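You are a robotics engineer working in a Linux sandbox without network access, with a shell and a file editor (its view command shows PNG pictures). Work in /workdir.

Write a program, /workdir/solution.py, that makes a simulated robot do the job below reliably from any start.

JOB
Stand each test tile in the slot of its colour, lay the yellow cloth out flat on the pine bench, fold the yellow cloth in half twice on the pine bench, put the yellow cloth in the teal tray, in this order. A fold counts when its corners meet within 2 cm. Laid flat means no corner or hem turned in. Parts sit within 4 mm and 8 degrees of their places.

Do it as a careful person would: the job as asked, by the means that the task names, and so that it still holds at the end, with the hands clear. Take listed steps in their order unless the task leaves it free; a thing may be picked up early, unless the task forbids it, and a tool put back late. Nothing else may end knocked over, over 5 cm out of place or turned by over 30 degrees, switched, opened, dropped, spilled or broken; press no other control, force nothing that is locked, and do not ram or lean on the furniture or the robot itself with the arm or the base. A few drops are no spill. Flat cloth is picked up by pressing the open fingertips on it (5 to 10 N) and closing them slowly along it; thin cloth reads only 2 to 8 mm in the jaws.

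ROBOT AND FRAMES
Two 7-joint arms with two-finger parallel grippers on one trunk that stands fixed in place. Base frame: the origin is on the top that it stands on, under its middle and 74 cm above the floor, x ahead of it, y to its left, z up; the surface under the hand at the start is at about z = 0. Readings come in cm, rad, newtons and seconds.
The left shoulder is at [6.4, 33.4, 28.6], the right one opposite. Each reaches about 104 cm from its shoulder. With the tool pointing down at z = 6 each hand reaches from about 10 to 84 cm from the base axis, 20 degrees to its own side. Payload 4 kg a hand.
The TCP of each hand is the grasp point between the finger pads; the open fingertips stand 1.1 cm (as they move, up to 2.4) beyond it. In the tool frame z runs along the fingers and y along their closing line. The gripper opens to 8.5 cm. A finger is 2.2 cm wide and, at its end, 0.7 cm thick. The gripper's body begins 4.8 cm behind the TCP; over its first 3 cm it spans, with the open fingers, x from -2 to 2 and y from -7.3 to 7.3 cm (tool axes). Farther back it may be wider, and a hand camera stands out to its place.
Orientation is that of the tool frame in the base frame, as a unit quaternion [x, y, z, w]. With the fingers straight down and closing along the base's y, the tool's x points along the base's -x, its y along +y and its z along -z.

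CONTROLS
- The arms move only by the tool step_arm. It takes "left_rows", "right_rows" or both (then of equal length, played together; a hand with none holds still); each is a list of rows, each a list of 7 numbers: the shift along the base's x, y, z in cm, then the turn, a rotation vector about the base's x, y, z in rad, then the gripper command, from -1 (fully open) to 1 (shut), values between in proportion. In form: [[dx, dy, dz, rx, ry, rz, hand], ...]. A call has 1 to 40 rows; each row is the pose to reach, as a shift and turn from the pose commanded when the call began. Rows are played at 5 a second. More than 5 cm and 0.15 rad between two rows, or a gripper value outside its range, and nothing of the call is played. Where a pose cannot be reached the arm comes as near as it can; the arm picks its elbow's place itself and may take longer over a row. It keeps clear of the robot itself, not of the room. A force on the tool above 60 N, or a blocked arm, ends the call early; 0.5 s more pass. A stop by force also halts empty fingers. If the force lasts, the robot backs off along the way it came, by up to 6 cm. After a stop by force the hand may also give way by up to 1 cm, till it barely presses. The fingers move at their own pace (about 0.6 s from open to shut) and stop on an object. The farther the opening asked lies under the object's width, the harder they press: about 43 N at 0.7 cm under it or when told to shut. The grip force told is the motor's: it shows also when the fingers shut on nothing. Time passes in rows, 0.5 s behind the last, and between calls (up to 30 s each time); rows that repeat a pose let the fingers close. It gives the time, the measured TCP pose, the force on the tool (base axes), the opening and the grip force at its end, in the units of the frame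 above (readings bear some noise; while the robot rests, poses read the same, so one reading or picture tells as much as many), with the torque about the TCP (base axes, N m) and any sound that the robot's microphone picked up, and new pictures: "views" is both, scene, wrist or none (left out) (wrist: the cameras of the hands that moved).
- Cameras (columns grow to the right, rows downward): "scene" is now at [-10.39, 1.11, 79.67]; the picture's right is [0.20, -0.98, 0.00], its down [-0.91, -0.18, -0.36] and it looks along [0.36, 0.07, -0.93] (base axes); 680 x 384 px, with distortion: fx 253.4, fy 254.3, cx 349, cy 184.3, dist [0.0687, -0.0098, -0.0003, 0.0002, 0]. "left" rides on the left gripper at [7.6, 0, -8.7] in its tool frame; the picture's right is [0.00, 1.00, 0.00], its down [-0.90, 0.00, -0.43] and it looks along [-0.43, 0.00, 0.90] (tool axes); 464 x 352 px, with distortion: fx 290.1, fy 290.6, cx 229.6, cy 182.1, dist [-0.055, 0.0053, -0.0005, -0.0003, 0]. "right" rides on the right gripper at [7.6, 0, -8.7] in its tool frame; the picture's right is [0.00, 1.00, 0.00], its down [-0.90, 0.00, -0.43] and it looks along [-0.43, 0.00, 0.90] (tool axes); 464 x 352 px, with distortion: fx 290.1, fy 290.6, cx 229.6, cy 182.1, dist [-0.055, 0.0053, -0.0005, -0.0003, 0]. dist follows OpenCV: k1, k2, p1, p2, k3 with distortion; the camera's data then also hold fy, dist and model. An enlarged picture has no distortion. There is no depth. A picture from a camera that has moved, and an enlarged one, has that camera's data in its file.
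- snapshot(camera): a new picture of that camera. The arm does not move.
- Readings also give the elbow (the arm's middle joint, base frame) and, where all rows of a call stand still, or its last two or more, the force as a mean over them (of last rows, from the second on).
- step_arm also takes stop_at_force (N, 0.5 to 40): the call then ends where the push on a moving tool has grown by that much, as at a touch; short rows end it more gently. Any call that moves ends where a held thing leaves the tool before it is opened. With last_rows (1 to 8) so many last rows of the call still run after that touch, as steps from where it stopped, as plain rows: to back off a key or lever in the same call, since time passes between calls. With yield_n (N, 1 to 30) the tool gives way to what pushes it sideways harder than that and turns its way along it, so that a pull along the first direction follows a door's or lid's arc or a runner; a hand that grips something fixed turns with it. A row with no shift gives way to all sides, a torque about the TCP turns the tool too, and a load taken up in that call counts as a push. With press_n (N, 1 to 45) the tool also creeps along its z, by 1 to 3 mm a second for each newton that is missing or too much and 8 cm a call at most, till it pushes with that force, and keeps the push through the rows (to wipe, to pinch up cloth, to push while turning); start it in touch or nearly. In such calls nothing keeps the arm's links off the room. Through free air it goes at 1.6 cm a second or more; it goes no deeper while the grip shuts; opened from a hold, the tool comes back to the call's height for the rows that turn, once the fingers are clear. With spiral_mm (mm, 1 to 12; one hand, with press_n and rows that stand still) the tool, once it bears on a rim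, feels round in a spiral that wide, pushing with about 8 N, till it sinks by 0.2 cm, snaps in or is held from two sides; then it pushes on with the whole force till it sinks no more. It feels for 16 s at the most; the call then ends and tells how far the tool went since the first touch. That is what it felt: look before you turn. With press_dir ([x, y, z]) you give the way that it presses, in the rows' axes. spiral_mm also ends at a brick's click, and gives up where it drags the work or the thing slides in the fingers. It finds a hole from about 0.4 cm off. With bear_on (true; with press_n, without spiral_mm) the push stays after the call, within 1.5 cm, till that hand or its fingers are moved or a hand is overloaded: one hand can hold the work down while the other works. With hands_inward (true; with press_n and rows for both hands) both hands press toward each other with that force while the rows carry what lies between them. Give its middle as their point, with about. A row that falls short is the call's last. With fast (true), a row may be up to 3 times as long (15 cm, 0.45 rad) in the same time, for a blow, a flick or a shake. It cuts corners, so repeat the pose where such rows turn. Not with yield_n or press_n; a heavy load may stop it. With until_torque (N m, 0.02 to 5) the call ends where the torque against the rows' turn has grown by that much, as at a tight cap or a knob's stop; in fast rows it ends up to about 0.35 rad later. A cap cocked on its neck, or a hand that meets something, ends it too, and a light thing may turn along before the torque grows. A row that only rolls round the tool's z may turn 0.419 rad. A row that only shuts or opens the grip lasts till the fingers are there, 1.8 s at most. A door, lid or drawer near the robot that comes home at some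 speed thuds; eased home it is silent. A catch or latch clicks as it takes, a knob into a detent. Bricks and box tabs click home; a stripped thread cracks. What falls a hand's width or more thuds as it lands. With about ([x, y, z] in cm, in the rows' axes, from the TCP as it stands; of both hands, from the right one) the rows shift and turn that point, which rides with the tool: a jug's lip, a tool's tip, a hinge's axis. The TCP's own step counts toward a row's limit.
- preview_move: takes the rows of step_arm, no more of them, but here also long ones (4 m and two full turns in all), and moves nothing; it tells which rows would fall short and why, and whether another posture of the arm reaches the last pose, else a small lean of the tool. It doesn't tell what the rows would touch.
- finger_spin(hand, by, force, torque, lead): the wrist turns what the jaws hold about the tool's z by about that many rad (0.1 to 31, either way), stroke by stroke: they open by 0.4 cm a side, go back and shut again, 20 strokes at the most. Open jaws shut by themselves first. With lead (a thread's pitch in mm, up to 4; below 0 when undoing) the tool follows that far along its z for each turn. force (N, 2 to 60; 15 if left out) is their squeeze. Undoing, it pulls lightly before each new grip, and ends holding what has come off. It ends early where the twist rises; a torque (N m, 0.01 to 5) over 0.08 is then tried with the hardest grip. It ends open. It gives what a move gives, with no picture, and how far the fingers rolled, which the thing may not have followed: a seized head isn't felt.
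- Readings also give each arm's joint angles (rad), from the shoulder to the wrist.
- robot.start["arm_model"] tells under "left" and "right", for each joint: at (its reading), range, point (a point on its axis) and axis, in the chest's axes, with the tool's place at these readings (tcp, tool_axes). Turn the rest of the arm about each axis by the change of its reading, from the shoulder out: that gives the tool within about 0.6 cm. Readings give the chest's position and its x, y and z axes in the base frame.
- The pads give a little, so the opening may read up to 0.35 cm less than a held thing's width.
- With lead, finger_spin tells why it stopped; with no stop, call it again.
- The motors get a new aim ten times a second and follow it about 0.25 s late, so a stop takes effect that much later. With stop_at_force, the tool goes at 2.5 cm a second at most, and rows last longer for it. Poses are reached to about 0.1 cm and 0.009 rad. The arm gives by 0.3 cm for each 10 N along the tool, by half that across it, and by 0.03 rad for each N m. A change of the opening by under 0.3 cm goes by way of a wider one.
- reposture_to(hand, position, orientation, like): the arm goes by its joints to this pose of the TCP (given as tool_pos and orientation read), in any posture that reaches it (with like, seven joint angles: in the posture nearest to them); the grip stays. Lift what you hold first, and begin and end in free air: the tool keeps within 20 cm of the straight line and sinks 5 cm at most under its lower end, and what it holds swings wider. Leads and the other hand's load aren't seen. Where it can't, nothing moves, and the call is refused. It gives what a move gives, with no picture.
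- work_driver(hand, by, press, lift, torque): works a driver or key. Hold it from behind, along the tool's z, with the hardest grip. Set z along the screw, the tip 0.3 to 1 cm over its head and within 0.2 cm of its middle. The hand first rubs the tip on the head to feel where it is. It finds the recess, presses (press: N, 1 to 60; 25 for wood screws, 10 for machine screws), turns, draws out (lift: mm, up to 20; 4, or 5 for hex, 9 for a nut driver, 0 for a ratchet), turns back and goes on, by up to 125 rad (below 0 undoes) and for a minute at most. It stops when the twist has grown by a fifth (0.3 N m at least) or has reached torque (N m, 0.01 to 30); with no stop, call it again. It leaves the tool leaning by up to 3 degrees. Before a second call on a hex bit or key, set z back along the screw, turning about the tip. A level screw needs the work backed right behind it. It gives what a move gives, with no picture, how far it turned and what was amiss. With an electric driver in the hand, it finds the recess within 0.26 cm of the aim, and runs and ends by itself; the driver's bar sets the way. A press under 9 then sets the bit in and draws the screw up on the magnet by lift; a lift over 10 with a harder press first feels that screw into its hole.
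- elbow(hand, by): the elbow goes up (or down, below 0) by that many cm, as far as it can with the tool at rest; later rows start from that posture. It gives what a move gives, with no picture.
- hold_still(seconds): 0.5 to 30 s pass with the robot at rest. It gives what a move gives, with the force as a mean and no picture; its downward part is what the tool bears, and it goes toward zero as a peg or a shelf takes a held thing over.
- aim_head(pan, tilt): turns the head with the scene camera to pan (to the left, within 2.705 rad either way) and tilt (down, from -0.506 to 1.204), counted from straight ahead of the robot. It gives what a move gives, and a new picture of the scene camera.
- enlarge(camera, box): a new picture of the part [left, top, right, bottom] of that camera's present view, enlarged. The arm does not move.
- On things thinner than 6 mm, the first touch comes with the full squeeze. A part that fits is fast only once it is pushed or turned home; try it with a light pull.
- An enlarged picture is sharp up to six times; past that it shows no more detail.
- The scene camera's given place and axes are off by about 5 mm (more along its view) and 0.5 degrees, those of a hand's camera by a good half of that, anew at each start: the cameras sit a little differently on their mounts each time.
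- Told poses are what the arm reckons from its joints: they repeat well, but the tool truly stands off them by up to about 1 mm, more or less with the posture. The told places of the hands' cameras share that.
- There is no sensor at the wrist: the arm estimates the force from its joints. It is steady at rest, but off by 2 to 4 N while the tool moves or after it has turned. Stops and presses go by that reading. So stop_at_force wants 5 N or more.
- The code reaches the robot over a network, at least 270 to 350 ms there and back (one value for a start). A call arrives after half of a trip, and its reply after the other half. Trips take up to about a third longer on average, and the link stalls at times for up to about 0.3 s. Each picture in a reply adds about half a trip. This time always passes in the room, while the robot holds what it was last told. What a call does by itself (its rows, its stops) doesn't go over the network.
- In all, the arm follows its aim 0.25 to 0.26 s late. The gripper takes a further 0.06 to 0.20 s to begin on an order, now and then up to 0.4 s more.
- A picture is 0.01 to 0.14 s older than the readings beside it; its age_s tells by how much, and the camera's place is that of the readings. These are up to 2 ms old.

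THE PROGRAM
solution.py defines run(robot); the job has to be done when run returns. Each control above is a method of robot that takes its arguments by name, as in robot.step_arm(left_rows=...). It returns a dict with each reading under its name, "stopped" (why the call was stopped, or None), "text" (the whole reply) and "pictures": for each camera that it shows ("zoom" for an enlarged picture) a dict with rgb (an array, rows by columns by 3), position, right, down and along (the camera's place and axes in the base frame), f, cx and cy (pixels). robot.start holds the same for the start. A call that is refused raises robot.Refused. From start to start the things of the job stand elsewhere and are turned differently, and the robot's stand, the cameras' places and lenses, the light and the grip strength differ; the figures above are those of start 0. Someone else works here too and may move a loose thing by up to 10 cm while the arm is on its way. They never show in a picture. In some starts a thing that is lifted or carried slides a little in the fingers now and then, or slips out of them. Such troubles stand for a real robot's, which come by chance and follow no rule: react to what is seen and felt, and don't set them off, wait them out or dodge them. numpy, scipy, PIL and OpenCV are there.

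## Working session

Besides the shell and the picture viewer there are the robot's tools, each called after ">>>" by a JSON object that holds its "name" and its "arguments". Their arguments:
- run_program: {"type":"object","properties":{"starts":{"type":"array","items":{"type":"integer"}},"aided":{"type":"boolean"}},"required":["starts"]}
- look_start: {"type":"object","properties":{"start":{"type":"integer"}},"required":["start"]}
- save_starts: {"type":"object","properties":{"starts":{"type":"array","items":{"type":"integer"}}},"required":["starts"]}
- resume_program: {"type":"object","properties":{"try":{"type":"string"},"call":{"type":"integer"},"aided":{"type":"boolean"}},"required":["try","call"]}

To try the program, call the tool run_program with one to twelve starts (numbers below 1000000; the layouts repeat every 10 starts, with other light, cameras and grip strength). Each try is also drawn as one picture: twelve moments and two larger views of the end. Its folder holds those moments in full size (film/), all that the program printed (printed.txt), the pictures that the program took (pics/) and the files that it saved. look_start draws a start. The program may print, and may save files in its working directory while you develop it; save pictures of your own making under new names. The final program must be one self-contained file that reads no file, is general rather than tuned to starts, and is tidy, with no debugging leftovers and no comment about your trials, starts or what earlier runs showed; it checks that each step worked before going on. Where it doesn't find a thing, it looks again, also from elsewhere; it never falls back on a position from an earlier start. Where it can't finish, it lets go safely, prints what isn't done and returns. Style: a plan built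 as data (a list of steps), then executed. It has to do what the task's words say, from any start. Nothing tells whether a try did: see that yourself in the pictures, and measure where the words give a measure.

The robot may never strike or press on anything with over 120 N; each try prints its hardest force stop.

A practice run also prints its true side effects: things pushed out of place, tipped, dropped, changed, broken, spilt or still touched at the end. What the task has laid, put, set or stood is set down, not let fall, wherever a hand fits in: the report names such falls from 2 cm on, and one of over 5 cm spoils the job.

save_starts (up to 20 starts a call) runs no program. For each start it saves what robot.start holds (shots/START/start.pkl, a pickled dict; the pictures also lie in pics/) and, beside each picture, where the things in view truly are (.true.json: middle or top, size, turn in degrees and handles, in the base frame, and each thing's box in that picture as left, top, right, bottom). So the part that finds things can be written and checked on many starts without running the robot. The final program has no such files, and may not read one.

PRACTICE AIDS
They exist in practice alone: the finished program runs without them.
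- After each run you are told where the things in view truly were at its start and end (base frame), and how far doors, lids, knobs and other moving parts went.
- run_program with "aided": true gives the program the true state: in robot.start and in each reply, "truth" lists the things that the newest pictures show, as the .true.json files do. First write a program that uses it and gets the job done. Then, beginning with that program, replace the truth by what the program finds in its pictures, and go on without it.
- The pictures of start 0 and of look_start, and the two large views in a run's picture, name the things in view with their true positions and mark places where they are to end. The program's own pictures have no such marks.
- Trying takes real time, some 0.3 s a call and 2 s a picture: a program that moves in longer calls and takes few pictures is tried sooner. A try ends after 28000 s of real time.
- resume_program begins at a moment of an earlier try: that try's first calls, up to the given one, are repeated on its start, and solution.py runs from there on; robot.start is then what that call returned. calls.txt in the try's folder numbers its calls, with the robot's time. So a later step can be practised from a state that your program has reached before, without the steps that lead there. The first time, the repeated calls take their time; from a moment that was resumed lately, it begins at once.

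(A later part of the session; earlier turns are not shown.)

View /workdir/tmp/a.png

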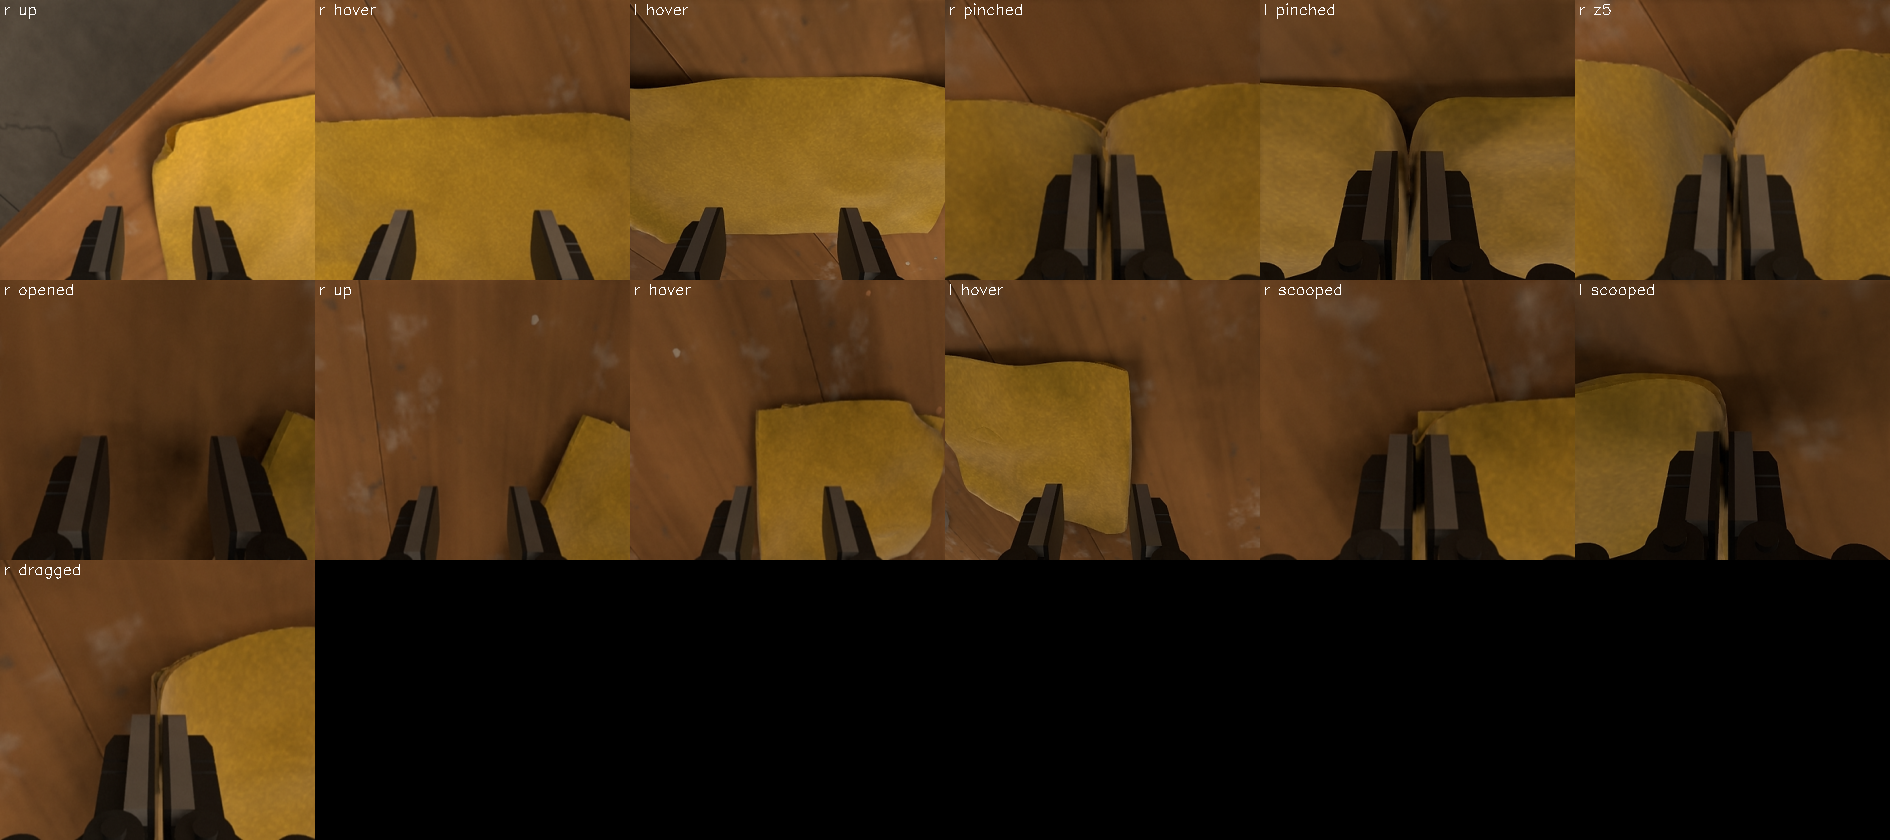

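```bash
cd /workdir; wc -l src/* dev/*.py; cat src/60_cloth.py
```

```text
   301 src/10_motion.py
   164 src/20_vision.py
   114 src/30_shape.py
   164 src/40_parts.py
   109 src/50_job.py
   116 src/55_tiles.py
   307 src/60_cloth.py
   124 src/65_fold.py
    39 src/70_plan.py
    50 dev/base.py
    16 dev/col.py
    26 dev/collect.py
    15 dev/draw.py
    16 dev/e1.py
     8 dev/e10.py
     8 dev/e11.py
    19 dev/e2.py
    23 dev/e3.py
    21 dev/e4.py
    22 dev/e5.py
    17 dev/e6.py
    21 dev/e7.py
    37 dev/e8.py
    13 dev/e9.py
     4 dev/ed.py
    14 dev/f2.py
    18 dev/f3.py
    61 dev/hooks.py
     6 dev/ids.py
     4 dev/ids_gen.py
   169 dev/lib.py
    71 dev/mock.py
    14 dev/mont.py
    32 dev/rounds.py
    11 dev/t1.py
    24 dev/t10.py
    29 dev/t2.py
    22 dev/t3.py
    24 dev/t4.py
    22 dev/t5.py
    19 dev/t6.py
    29 dev/t7.py
    11 dev/t8.py
    27 dev/t9.py
    20 dev/vis.py
    35 dev/x1.py
    54 dev/x2.py
    48 dev/xlib.py
  2518 total
# ---------------------------------------------------------------- spreading the cloth

PINCH_GAP, RELEASE_Z, HEAP_X = 4.0, 2.5, 25.0
LAY_X = {1: (18.0, 50.5), -1: (55.0, 23.0)}


def holds(rig, hands):
    return all(rig.gap(hand) > 0.1 for hand in hands)


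def pinch(job, grips, force=9, steps=7, shifts=None, shut=0.0):
    """Press the open fingertips on the cloth, close them along it and raise the ridge a little."""
    rig, shifts = job.rig, shifts or {hand: np.zeros(2) for hand in grips}
    low = {hand: altered(p, z=p[2] + 0.6 - tip_shortfall(p[6]) + length(p[4:6])) for hand, p in grips.items()}
    if not rig.move(low, step=2.5):
        return False
    shares = np.r_[np.zeros(5), np.linspace(0, 1, steps + 1)]
    rig.press({hand: [altered(p, xy=p[:2] + shifts[hand] * share, gap=p[6] + (shut - p[6]) * share) for share in shares]
               for hand, p in low.items()}, force)
    rig.move({hand: [altered(rig.aim[hand], z=rig.aim[hand][2] + rise, gap=shut) for rise in (0.05, 0.1, 0.15, 0.8, 2.2)]
              for hand in grips}, despite_loss=True)
    return holds(rig, grips)


def unpinch(job, grips):
    """Undo a pinch: press the fingertips on the cloth again and open them along it."""
    rig = job.rig
    if rig.move({hand: altered(rig.aim[hand], z=0.6 + length(rig.aim[hand][4:6])) for hand in grips}, step=1.5, despite_loss=True):
        rig.press({hand: [altered(rig.aim[hand], gap=(p[6] + 1) * share) for share in np.r_[np.zeros(4), np.linspace(0, 1, 8)]]
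                   for hand, p in grips.items()}, 8)
    job.let_go(grips)


def scoop(rig, grips, outward):
    """Close the outer fingers on a folded edge and rise with it, so that it stands up in the jaws."""
    def stage(p, closed, rise):
        return altered(p, xy=p[:2] - outward * p[6] * closed / 2, z=p[2] + rise, gap=p[6] * (1 - closed))

    if not rig.move(grips, step=2.5):
        return False
    path = ((0.11, 0), (0.22, 0), (0.33, 0.05), (0.44, 0.25), (0.55, 0.6), (0.66, 0.9), (0.77, 0.9), (0.77, 0.9),
            (0.77, 0.5), (0.77, 0.2), (0.88, 0.2), (1, 0.2), (1, 0.2))
    rig.move({hand: [stage(p, *step) for step in path] for hand, p in grips.items()}, despite_loss=True)
    return holds(rig, grips)


def take(job, patch, grips, slack, *pinching):
    """Hover over the grips and, if the cloth still lies there, pinch it; tell whether the hands hold it."""
    if not job.hover(grips, patch, slack):
        return False
    if pinch(job, grips, *pinching):
        return True
    unpinch(job, grips)
    return False


def ways_through(stations):
    return {hand: [eased(hand, station[hand]) for station in stations] for hand in stations[0]}


def carry(rig, stations, step=4.0, **options):
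    """Move the holding hands through stations, each a pose for every one of them."""
    return rig.move(ways_through(stations), step=step, despite_loss=True, **options)


def swing(start, end, heights):
    """Stations that turn and shift a pair of hands together from start to end."""
    (a, b), (c, d) = ([poses[hand][:2] for hand in HANDS] for poses in (start, end))
    stations = []
    for share, z in zip(np.linspace(0, 1, len(heights)), heights):
        half = toward(heading(a - b) + share * wrap(heading(c - d) - heading(a - b))) / 2
        half *= length(a - b) + share * (length(c - d) - length(a - b))
        middle = (a + b + share * (c + d - a - b)) / 2
        stations.append({hand: altered(start[hand] + share * (end[hand] - start[hand]), middle + side * half, z)
                         for side, hand in zip((1, -1), HANDS)})
    return stations


def set_down(rig, hands, way, outward):
    """Lower the held ridges to the bench and open the fingers outward, so that no corner turns under."""
    rig.move({hand: altered(rig.aim[hand], xy=rig.aim[hand][:2] + way, z=0.4 + length(rig.aim[hand][4:6]))
              for hand in hands}, step=1.0, despite_loss=True)
    ways = {}
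    for hand in hands:
        now, closing = rig.aim[hand], across(toward(rig.aim[hand][3]))
        shift = 2.7 * closing * np.sign(closing @ outward[hand])
        ways[hand] = [altered(now, xy=now[:2] + shift * share, z=now[2] + up, gap=5.5 * share)
                      for share, up in ((0.25, 0), (0.5, 0), (0.75, 0), (1, 0), (1, 0), (1, 0), (1, 4))]
    rig.move(ways)


def grip_options(hand, xy, closing, gap, lean=(0, 0)):
    """Poses that close along a direction, as (cost, pose); they lean across that direction only."""
    options, side = [], across(closing)
    for half_turns in range(-3, 4):
        p = pose(xy, 0, heading(side) + half_turns * PI, side * (side @ lean), gap)
        if abs(p[3] - easy_yaw(hand, xy)) < PI:
            p = eased(hand, p, side, 0.4)
            options.append((strain(hand, p) + 2 * length(p[4:6]), p))
    return options


def footing(cloth, spot, closing):
    """The place nearest to the spot at which both fingertips stand on the cloth, or None."""
    places = spot + np.mgrid[-6:6:0.2, -6:6:0.2].reshape(2, -1).T
    tips = [closing * side * PINCH_GAP / 2 + across(closing) * end * 0.8 for side in (1, -1) for end in (1, -1)]
    places = places[np.all([cloth.depth(places + tip) > 0.85 for tip in tips], 0)]
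    return places[np.linalg.norm(places - spot, axis=1).argmin()] if len(places) else None


def grips_near(job, cloth, hand, spot, closings, lean=(0, 0)):
    """Grips of a hand near a spot of the cloth, as (cost, pose)."""
    return [(cost + 0.5 * length(place - spot) + 0.3 * job.overhang(p) + 0.15 * abs(p[3] - job.rig.aim[hand][3]), p)
            for closing in closings if (place := footing(cloth, spot, closing)) is not None
            for cost, p in grip_options(hand, place, closing, PINCH_GAP, lean)]


def splay(span):
    """How far two hands lean apart to hold this near together."""
    return np.interp(span, [9, 14], [0.22, 0])


class Hold:
    """A grip of both hands on the cloth, and the way along x in which they lay it out."""

    def __init__(self, job, cloth, grips, taut):
        left, right = (grips[hand][:2] for hand in HANDS)
        self.grips, self.taut, self.line, self.span = grips, taut, unit(left - right), length(left - right)
        self.turn, self.y = wrap(PI / 2 - heading(self.line)), job.place[1]
        self.way = 1 if (cloth.middle - right) @ across(self.line) > -1.5 else -1
        self.hang = SIDE if taut and self.span > 21 else SIDE + 4.5

    def shifts(self):
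        """How the hands move while they close, so that they do not pull against each other."""
        return {hand: -side * self.line * abs(across(toward(self.grips[hand][3])) @ self.line) * PINCH_GAP / 2
                for side, hand in zip((1, -1), HANDS)}

    def laying(self, span):
        """The stations from the cloth hanging to its lying on the bench."""
        return [{hand: pose([np.interp(share, [0, 1], LAY_X[self.way]), self.y] + OUTWARD[hand] * span / 2, z,
                            grip[3] + self.turn, [self.way * lean, 0] + OUTWARD[hand] * splay(span))
                 for hand, grip in self.grips.items()}
                for share, z, lean in ((0, self.hang, 0.45), (0.45, self.hang / 2 + 1, 0.35),
                                       (0.9, RELEASE_Z + 0.5, 0.05), (1, RELEASE_Z, 0))]

    def lifting(self, held, span):
        return swing(held, self.laying(span)[0], (9, 18, self.hang - 4, self.hang))

    def feasible(self, rig):
        above = [{hand: altered(p, z=max(p[2], TRAVEL_Z)) for hand, p in poses.items()} for poses in (rig.aim, self.grips)]
        rest = ways_through(self.lifting(self.grips, self.span) + self.laying(self.span)[1:])
        return rig.reaches({hand: [above[0][hand], above[1][hand], altered(self.grips[hand], z=1), *rest[hand]] for hand in HANDS})


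def holds_at(job, cloth, marks, taut):
    """The holds at two landmarks that suit the arms, easiest first."""
    found = []
    for left, right in (marks, marks[::-1]):
        line, span = unit(left.at - right.at), length(left.at - right.at) - 4
        turn = wrap(PI / 2 - heading(line))
        if abs(turn) > 2:
            continue
        choices = []
        for side, hand, mark in zip((1, -1), HANDS, (left, right)):
            closings = [mark.forward, mark.backward] + ([line, across(line)] if mark.trueness < 0.6 else [])
            choices.append([])
            for cost, p in grips_near(job, cloth, hand, mark.at, closings, side * line * splay(span)):
                end = pose(job.place + OUTWARD[hand] * (span if taut else SIDE + 4) / 2, RELEASE_Z, p[3] + turn)
                cost += strain(hand, eased(hand, end)) + 0.3 * job.overhang(end) + 3 * abs(toward(p[3]) @ line) * mark.trueness
                choices[-1].append((cost, p))
        for (left_cost, left_grip), (right_cost, right_grip) in itertools.product(*choices):
            hold = Hold(job, cloth, {'left': left_grip, 'right': right_grip}, taut)
            cost = left_cost + right_cost + 0.5 * abs(turn)
            if cost < 14:
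                found.append((cost + crowding(left_grip, right_grip) + crowding(*hold.laying(hold.span)[-1].values()), hold))
    return [hold for cost, hold in sorted(found, key=lambda hold: hold[0]) if cost < 14]


def plan_hold(job, cloth, doubtful):
    """The most promising hold that the arms can reach, or None."""
    for merit, straight, *marks in pairs_of(cloth, doubtful)[:8]:
        for hold in holds_at(job, cloth, marks, straight > 0.6)[:2] if merit > 0.8 else []:
            if hold.feasible(job.rig):
                return hold
    return None


def lay_by_hold(rig, hold):
    """Lift the cloth, draw it taut between the hands and lay it down by dragging it along x."""
    held = {hand: rig.aim[hand] for hand in HANDS}
    span = length(held['left'][:2] - held['right'][:2])
    if carry(rig, hold.lifting(held, span)) and not hold.taut and holds(rig, HANDS):
        span = max(span, SIDE + 5)
        if not carry(rig, hold.laying(span)[:1], step=0.3, stop_at_force=6):
            span = abs(rig.aim['left'][1] - rig.aim['right'][1]) - 0.8
    carry(rig, hold.laying(span), step=2.6)
    way = np.array([hold.way, 0])
    set_down(rig, HANDS, way, {hand: way + OUTWARD[hand] for hand in HANDS})


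def plan_point(job, cloth, spot, closings):
    """The easiest grip of the right hand near a spot, or else in the middle of the cloth."""
    options = (grips_near(job, cloth, 'right', spot, closings)
               or grips_near(job, cloth, 'right', cloth.deepest(), [toward(angle) for angle in np.arange(4) * PI / 4]))
    if not options:
        raise Trouble('there is no place on the cloth for the fingertips')
    return {'right': min(options, key=lambda option: option[0] + 0.5 * abs(option[1][3] - PI))[1]}


def lay_by_point(job, y):
    """Let the cloth hang from the right hand and drag it out along y, so that a corner trails."""
    rig, held = job.rig, job.rig.aim['right']
    stations = [{'right': pose((HEAP_X, y + on), z, held[3], (0.4 * lean, -lean))}
                for on, z, lean in ((10, 32, 0.3), (23, 38, 0.45), (3, 19, 0.3), (-13, RELEASE_Z + 0.5, 0), (-16, RELEASE_Z, 0))]
    rig.move({'left': job.aside('left', y + 15)})
    carry(rig, [{'right': altered(held, z=18)}] + stations[:2])
    carry(rig, stations[2:], step=2.8)
    set_down(rig, ['right'], OUTWARD['right'], OUTWARD)
    job.last_seen['cloth'] = np.array([HEAP_X, y])


def clear_tray(job):
    """Where the cloth reaches to the tray, lift that part over the rim and lay the cloth aside."""
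    for _ in range(5):
        cloth = job.find('cloth')
        tray = Patch(cloth.picture, 'teal', cloth.middle, TRAY_RIM_Z / 2)
        if tray.area < 30 or (apart := cdist(cloth.outline, tray.outline).min(1)).min() > 2:
            return
        tip = cloth.outline[apart.argmin()]
        away = unit(cloth.middle - tip)
        grips = plan_point(job, cloth, tip + 4.2 * away, [across(away)])
        if take(job, cloth, grips, 2.0):
            carry(job.rig, [{'right': altered(grips['right'], xy=tip + away * on, z=z, gap=0)}
                            for on, z in ((2, 3.5), (-1, 6), (-1.5, 12), (4, 14))], step=1.8)
            lay_by_point(job, cloth.middle[1] + 2)
    raise Trouble('the cloth does not come clear of the tray')


def tug(job, cloth, way):
    """Press on the two corners that face this way along x and draw the cloth smooth by them."""
    rig, (middle, axis, sizes) = job.rig, cloth.rectangle()
    inner = cloth.origin + np.argwhere(cloth.depths > 1.5)[:, ::-1] * cloth.CELL
    spots = {hand: inner[(inner @ (way * axis + side * across(axis))).argmax()] for side, hand in zip((1, -1), HANDS)}
    reach = np.clip(way * (WORK_X - 3 - middle[0]) + 3, 3, 8)
    tips, ends = {}, {}
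    for side, hand in zip((1, -1), HANDS):
        end = middle + way * axis * (sizes[0] / 2 - 1.5 + reach) + side * across(axis) * (SIDE / 2 - 1.1)
        tips[hand] = eased(hand, pose(spots[hand], 0, PI))
        ends[hand] = eased(hand, altered(tips[hand], xy=end))
    if job.hover(tips, cloth, 1.0) and rig.move({hand: altered(p, z=0.6 + length(p[4:6])) for hand, p in tips.items()}, step=2.5):
        shares = np.r_[np.zeros(5), np.linspace(0, 1, int(reach / 0.7) + 3), 1]
        rig.press({hand: [altered(p + share * (ends[hand] - p), z=rig.aim[hand][2]) for share in shares]
                   for hand, p in tips.items()}, 7, press_dir=[0, 0, -1])
    rig.move({hand: altered(rig.aim[hand], z=HOVER_Z) for hand in HANDS})


def untuck(job, cloth):
    """Stand up the edge at a corner that is turned under, swing that corner out and stroke it flat."""
    rig, (edge, outward) = job.rig, tucked_corner(cloth)
    _, hand, grip = min(((cost + strain(hand, altered(p, lean=p[4:6] - 0.6 * outward)) + 0.3 * job.overhang(p)
                          - 0.1 * (edge - cloth.middle) @ OUTWARD[hand], hand, p)
                         for hand in HANDS for cost, p in grip_options(hand, edge - 0.8 * outward, outward, 3.0)),
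                        key=lambda option: option[0])
    floor = length(grip[4:6])

    def station(out, z, lean=0.0, gap=0.0):
        return altered(grip, edge + out * outward, floor + z, lean=grip[4:6] + lean * outward, gap=gap)

    if job.hover({hand: grip}, cloth, 1.0) and scoop(rig, {hand: altered(grip, z=floor + 0.1)}, outward):
        rig.move({hand: [station(-2.3, 2.2), station(-2.3, 2.2, -0.6), station(-3, 1, -0.6), station(-4, 0.6, -0.6),
                         station(-4.3, 0.4)]}, step=0.9, despite_loss=True)
        rig.press({hand: [station(gap - 4.3, 0.4, gap=gap) for gap in np.r_[np.zeros(4), np.linspace(0, 5.5, 8), 5.5]]}, 8)
    job.let_go([hand])


def spread_cloth(job):
    """Lay the cloth out by the best hold that shows and tug it smooth, until it lies flat."""
    doubtful, areas, tugs, way = [], [], 2, 1
    for attempt in range(MAXTRY):
        cloth = job.find('cloth')
        if lies_flat(cloth, 0.01 * attempt):
            return
        opened = cloth.area / SIDE ** 2
        if tugs < 4 and opened > (0.74 if tugs < 2 else 0.88):
            tug(job, cloth, way)
            tugs, way = tugs + 1, -way
            continue
        areas.append(opened)
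        stuck = len(areas) > 4 and max(areas[-4:]) < min(0.6, areas[-5] + 0.03)
        hold = None if stuck else plan_hold(job, cloth, doubtful)
        if hold:
            grips = hold.grips
        else:
            corner = max(corners_of(cloth), key=lambda mark: mark.trueness - sum(length(mark.at - spot) < 6 for spot in doubtful))
            grips, areas = plan_point(job, cloth, corner.at, [corner.forward, corner.backward]), []
        if not take(job, cloth, grips, 1.5 if opened > 0.6 else 3.0, 8, 6, hold and hold.shifts()):
            doubtful += [grip[:2] for grip in grips.values()]
            continue
        if hold:
            lay_by_hold(job.rig, hold)
            job.last_seen['cloth'], tugs, way = job.place + [4 * hold.way - 3, 0], 0, hold.way
        else:
            lay_by_point(job, job.place[1])
        doubtful = [job.rig.aim[hand][:2] for hand in grips]
    raise Trouble('the cloth does not come to lie flat')
```

```bash
cd /workdir; cat src/65_fold.py src/70_plan.py
```

```text
# ---------------------------------------------------------------- folding and stowing

FOLD1_WAY, AHEAD = toward(np.radians(50)), np.array([1.0, 0])
PACKET_X, RUNWAY, FOUR_PLY_GAP = 27.0, 18.0, 0.265
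WHOLE, STRIP, PACKET = np.array([SIDE, SIDE]), np.array([SIDE / 2, SIDE]), np.array([SIDE / 2, SIDE / 2])


def release(rig, hands, way):
    """Open the fingers while they move on, so that the held ridge drops forward."""
    now = {hand: rig.aim[hand] for hand in hands}
    rig.move({hand: [altered(p, xy=p[:2] + way * on, z=p[2] + up, gap=4.5)
                     for on, up in ((0.1, 0), (0.4, 0), (0.8, 0.1), (1.5, 0.5), (2.5, 5))] for hand, p in now.items()})


def lay_by_crease(rig, end, way, drop):
    """Lift a held crease until the cloth hangs by drop, then drag it down along way to the poses end.

    The hems meet the bench at a shallow slope, so that both of them trail."""
    def station(back, z):
        lean = AHEAD * np.interp(end['right'][0] - way[0] * back, [15, 33], [0.6, 0])
        return {hand: altered(p, xy=p[:2] - way * back, z=z, lean=p[4:6] + lean) for hand, p in end.items()}

    held = {hand: rig.aim[hand] for hand in HANDS}
    lifting = [{hand: altered(p, z=drop * 0.7) for hand, p in held.items()}, *swing(held, station(RUNWAY, 0), [drop + 3.5] * 4)]
    laying = [station(RUNWAY - on, z) for on, z in ((0, drop + 0.9), (3, drop + 0.1), (7, drop - 1.5), (9.5, drop - 3.5),
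                                                    (RUNWAY - 1.5, 2), (RUNWAY, 1))]
    arrived = carry(rig, lifting, step=2.5) and carry(rig, laying, step=1.3) and holds(rig, HANDS)
    release(rig, HANDS, way)
    return arrived


def turned(grips, turn, middle, z):
    """The shut grips, turned together about their middle and put with it at a new place."""
    centre, matrix = np.mean([p[:2] for p in grips.values()], 0), np.c_[toward(turn), across(toward(turn))]
    return {hand: altered(p, middle + matrix @ (p[:2] - centre), z, p[3] + turn, matrix @ p[4:6], 0)
            for hand, p in grips.items()}


def first_crease(job, cloth):
    """Grips at the middles of the side hems; the strip is laid aslant, where both arms reach across it."""
    shape, side = Quadrangle(cloth), across(cloth.rectangle()[1])
    ends = {'left': shape.halfway(side), 'right': shape.halfway(-side)}
    side = unit(ends['left'] - ends['right'])
    grips = {hand: eased(hand, pose(ends[hand] - sign * side * 1.9, 0, heading(side), gap=4.5), side, 0.3)
             for sign, hand in zip((1, -1), HANDS)}
    return grips, -across(side), FOLD1_WAY, job.place + [0, 4], 0.1


def second_crease(job, cloth):
    """Grips across the strip; the hand at its open side stands upright to gather both layers."""
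    middle, axis, sizes = cloth.rectangle()
    side = axis if sizes[0] < sizes[1] else across(axis)
    side, half = side * np.sign(side @ FOLD1_WAY), sizes.min() / 2
    grips = {'left': pose(middle + side * (half - 1.8), 0, heading(side) + PI, side * 0.35, 5.0),
             'right': pose(middle - side * (half - FOLD2_INSET), 0, heading(side), gap=5.0)}
    return grips, -across(side), AHEAD, np.array([max(PACKET_X, job.tray_home[0] - 20), job.tray_home[1] + 1]), FOUR_PLY_GAP


def has_shape(cloth, sizes):
    spare = np.sort(cloth.rectangle()[2]) - sizes
    return spare.max() < 1.3 and spare.min() > -2.2 and Quadrangle(cloth).bluntness < 2


def expect(cloth, sizes):
    if not has_shape(cloth, sizes):
        raise Askew('the cloth does not lie square')
    return cloth


def fold(job, crease, before, after):
    """Fold the cloth in half by lifting its middle line and laying it down again."""
    for attempt in range(5):
        cloth = expect(job.find('cloth'), before)
        grips, axis, way, place, least_gap = crease(job, cloth)
        if take(job, cloth, grips, 1.0 + 0.3 * attempt, FOLD_FORCE, FOLD_STEPS, least_gap=least_gap):
            ridge = grips['right'][6] / 2
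            end = turned(grips, wrap(heading(way) - heading(axis)), place + way * (SIDE / 4 - ridge), 1.0)
            job.last_seen['cloth'] = place
            if not lay_by_crease(job.rig, end, way, SIDE / 2 - ridge):
                raise Askew('the cloth slipped while it was folded')
            return expect(job.find('cloth'), after)
    raise Askew('the fingers do not get hold of the cloth')


def draw_into_tray(rig, goal, way, turn):
    """Raise the held edge, draw the cloth in over the near rim and set it down at the far one."""
    held = {hand: rig.aim[hand] for hand in HANDS}
    end = turned(held, turn, goal + way * 6.2, 1.6)
    stations = [{hand: altered(held[hand] + share * (end[hand] - held[hand]), z=z) for hand in HANDS}
                for share, z in ((0.03, 3.5), (0.12, 6), (0.5, 7), (0.8, 5), (1, 2.6), (1, 1.6))]
    arrived = carry(rig, stations, step=1.3) and holds(rig, HANDS)
    opened = {hand: altered(rig.aim[hand], gap=2.4) for hand in HANDS}
    rig.move({hand: [p, p, p, altered(p, xy=p[:2] + 0.5 * way, z=3), altered(p, xy=p[:2] + 2 * way, z=HOVER_Z)]
              for hand, p in opened.items()})
    return arrived


def stow(job):
    """Take the folded cloth by its last crease and draw it into the tray."""
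    for attempt in range(4):
        goal, way, _ = job.find('tray').rectangle()
        cloth = expect(job.find('cloth'), PACKET)
        if ((goal - cloth.outline) @ way).min() < TRAY_HALF + FINGER_ROOM - 0.7:
            raise Askew('there is no room for a finger between the cloth and the tray')
        middle, axis, sizes = cloth.rectangle()
        side, crease, half = across(axis), middle + axis * (sizes[0] / 2 - STOW_DEPTH), sizes[1] / 2
        grips = {'left': pose(crease + side * (half - 1.8), 0.3, heading(side) + PI, side * 0.3 + axis * 0.1, 4.5),
                 'right': pose(crease - side * (half - 2.0), 0.3, heading(side), axis * 0.1 - side * 0.05, 4.5)}
        if not job.hover(grips, cloth, 1.6 + 0.4 * attempt):
            continue
        if not pinch(job, grips, STOW_FORCE, 6, {hand: -2.25 * axis for hand in grips}):
            job.let_go(HANDS)
            continue
        job.last_seen['cloth'] = goal
        if not draw_into_tray(job.rig, goal, way, heading(way) - heading(axis)):
            raise Askew('the cloth slipped on its way to the tray')
        cloth = expect(job.find('cloth'), PACKET)
        goal, way, _ = Patch(cloth.picture, 'teal', goal, TRAY_RIM_Z).rectangle()
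        if np.abs((cloth.outline - goal) @ np.c_[way, across(way)]).max() > TRAY_HALF:
            raise Askew('the cloth does not lie within the tray')
        return
    raise Askew('the fingers do not get hold of the folded cloth')


# ---------------------------------------------------------------- the plan

MAKE_ROOM, SPREAD = 'free the cloth from the tray', 'lay the cloth out flat'
# Each step: what it does, its action and arguments, and the step to go back to if the cloth ends askew.
PLAN = [
    ('find the rest', find_rest, (), None),
    *((f'stand the {colour} tile in its slot', place_tile, (colour,), None) for colour in TILE_COLOURS),
    (MAKE_ROOM, clear_tray, (), None),
    ('slide the tray aside', make_room, (), None),
    (SPREAD, spread_cloth, (), None),
    ('fold the cloth in half', fold, (first_crease, WHOLE, STRIP), SPREAD),
    ('fold the cloth in half again', fold, (second_crease, STRIP, PACKET), SPREAD),
    ('slide the tray back', return_tray, (), None),
    ('put the cloth in the tray', stow, (), MAKE_ROOM),
]
MOST_SETBACKS = 5


def withdraw(job):
    """Open the hands and take them up and apart."""
    job.let_go(HANDS)
    job.rig.part()


def run(robot):
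    job, names, index, setbacks = Job(robot), [step[0] for step in PLAN], 0, 0
    while index < len(PLAN):
        name, action, arguments, back_to = PLAN[index]
        try:
            action(job, *arguments)
            index += 1
        except (Trouble, robot.Refused) as trouble:
            print(f'Could not {name}: {trouble}.')
            setbacks += 1
            if not isinstance(trouble, Askew) or setbacks > MOST_SETBACKS:
                break
            index = names.index(back_to)
    withdraw(job)
    print('Not done: ' + '; '.join(names[index:]) + '.' if index < len(PLAN) else 'The job is done.')
```

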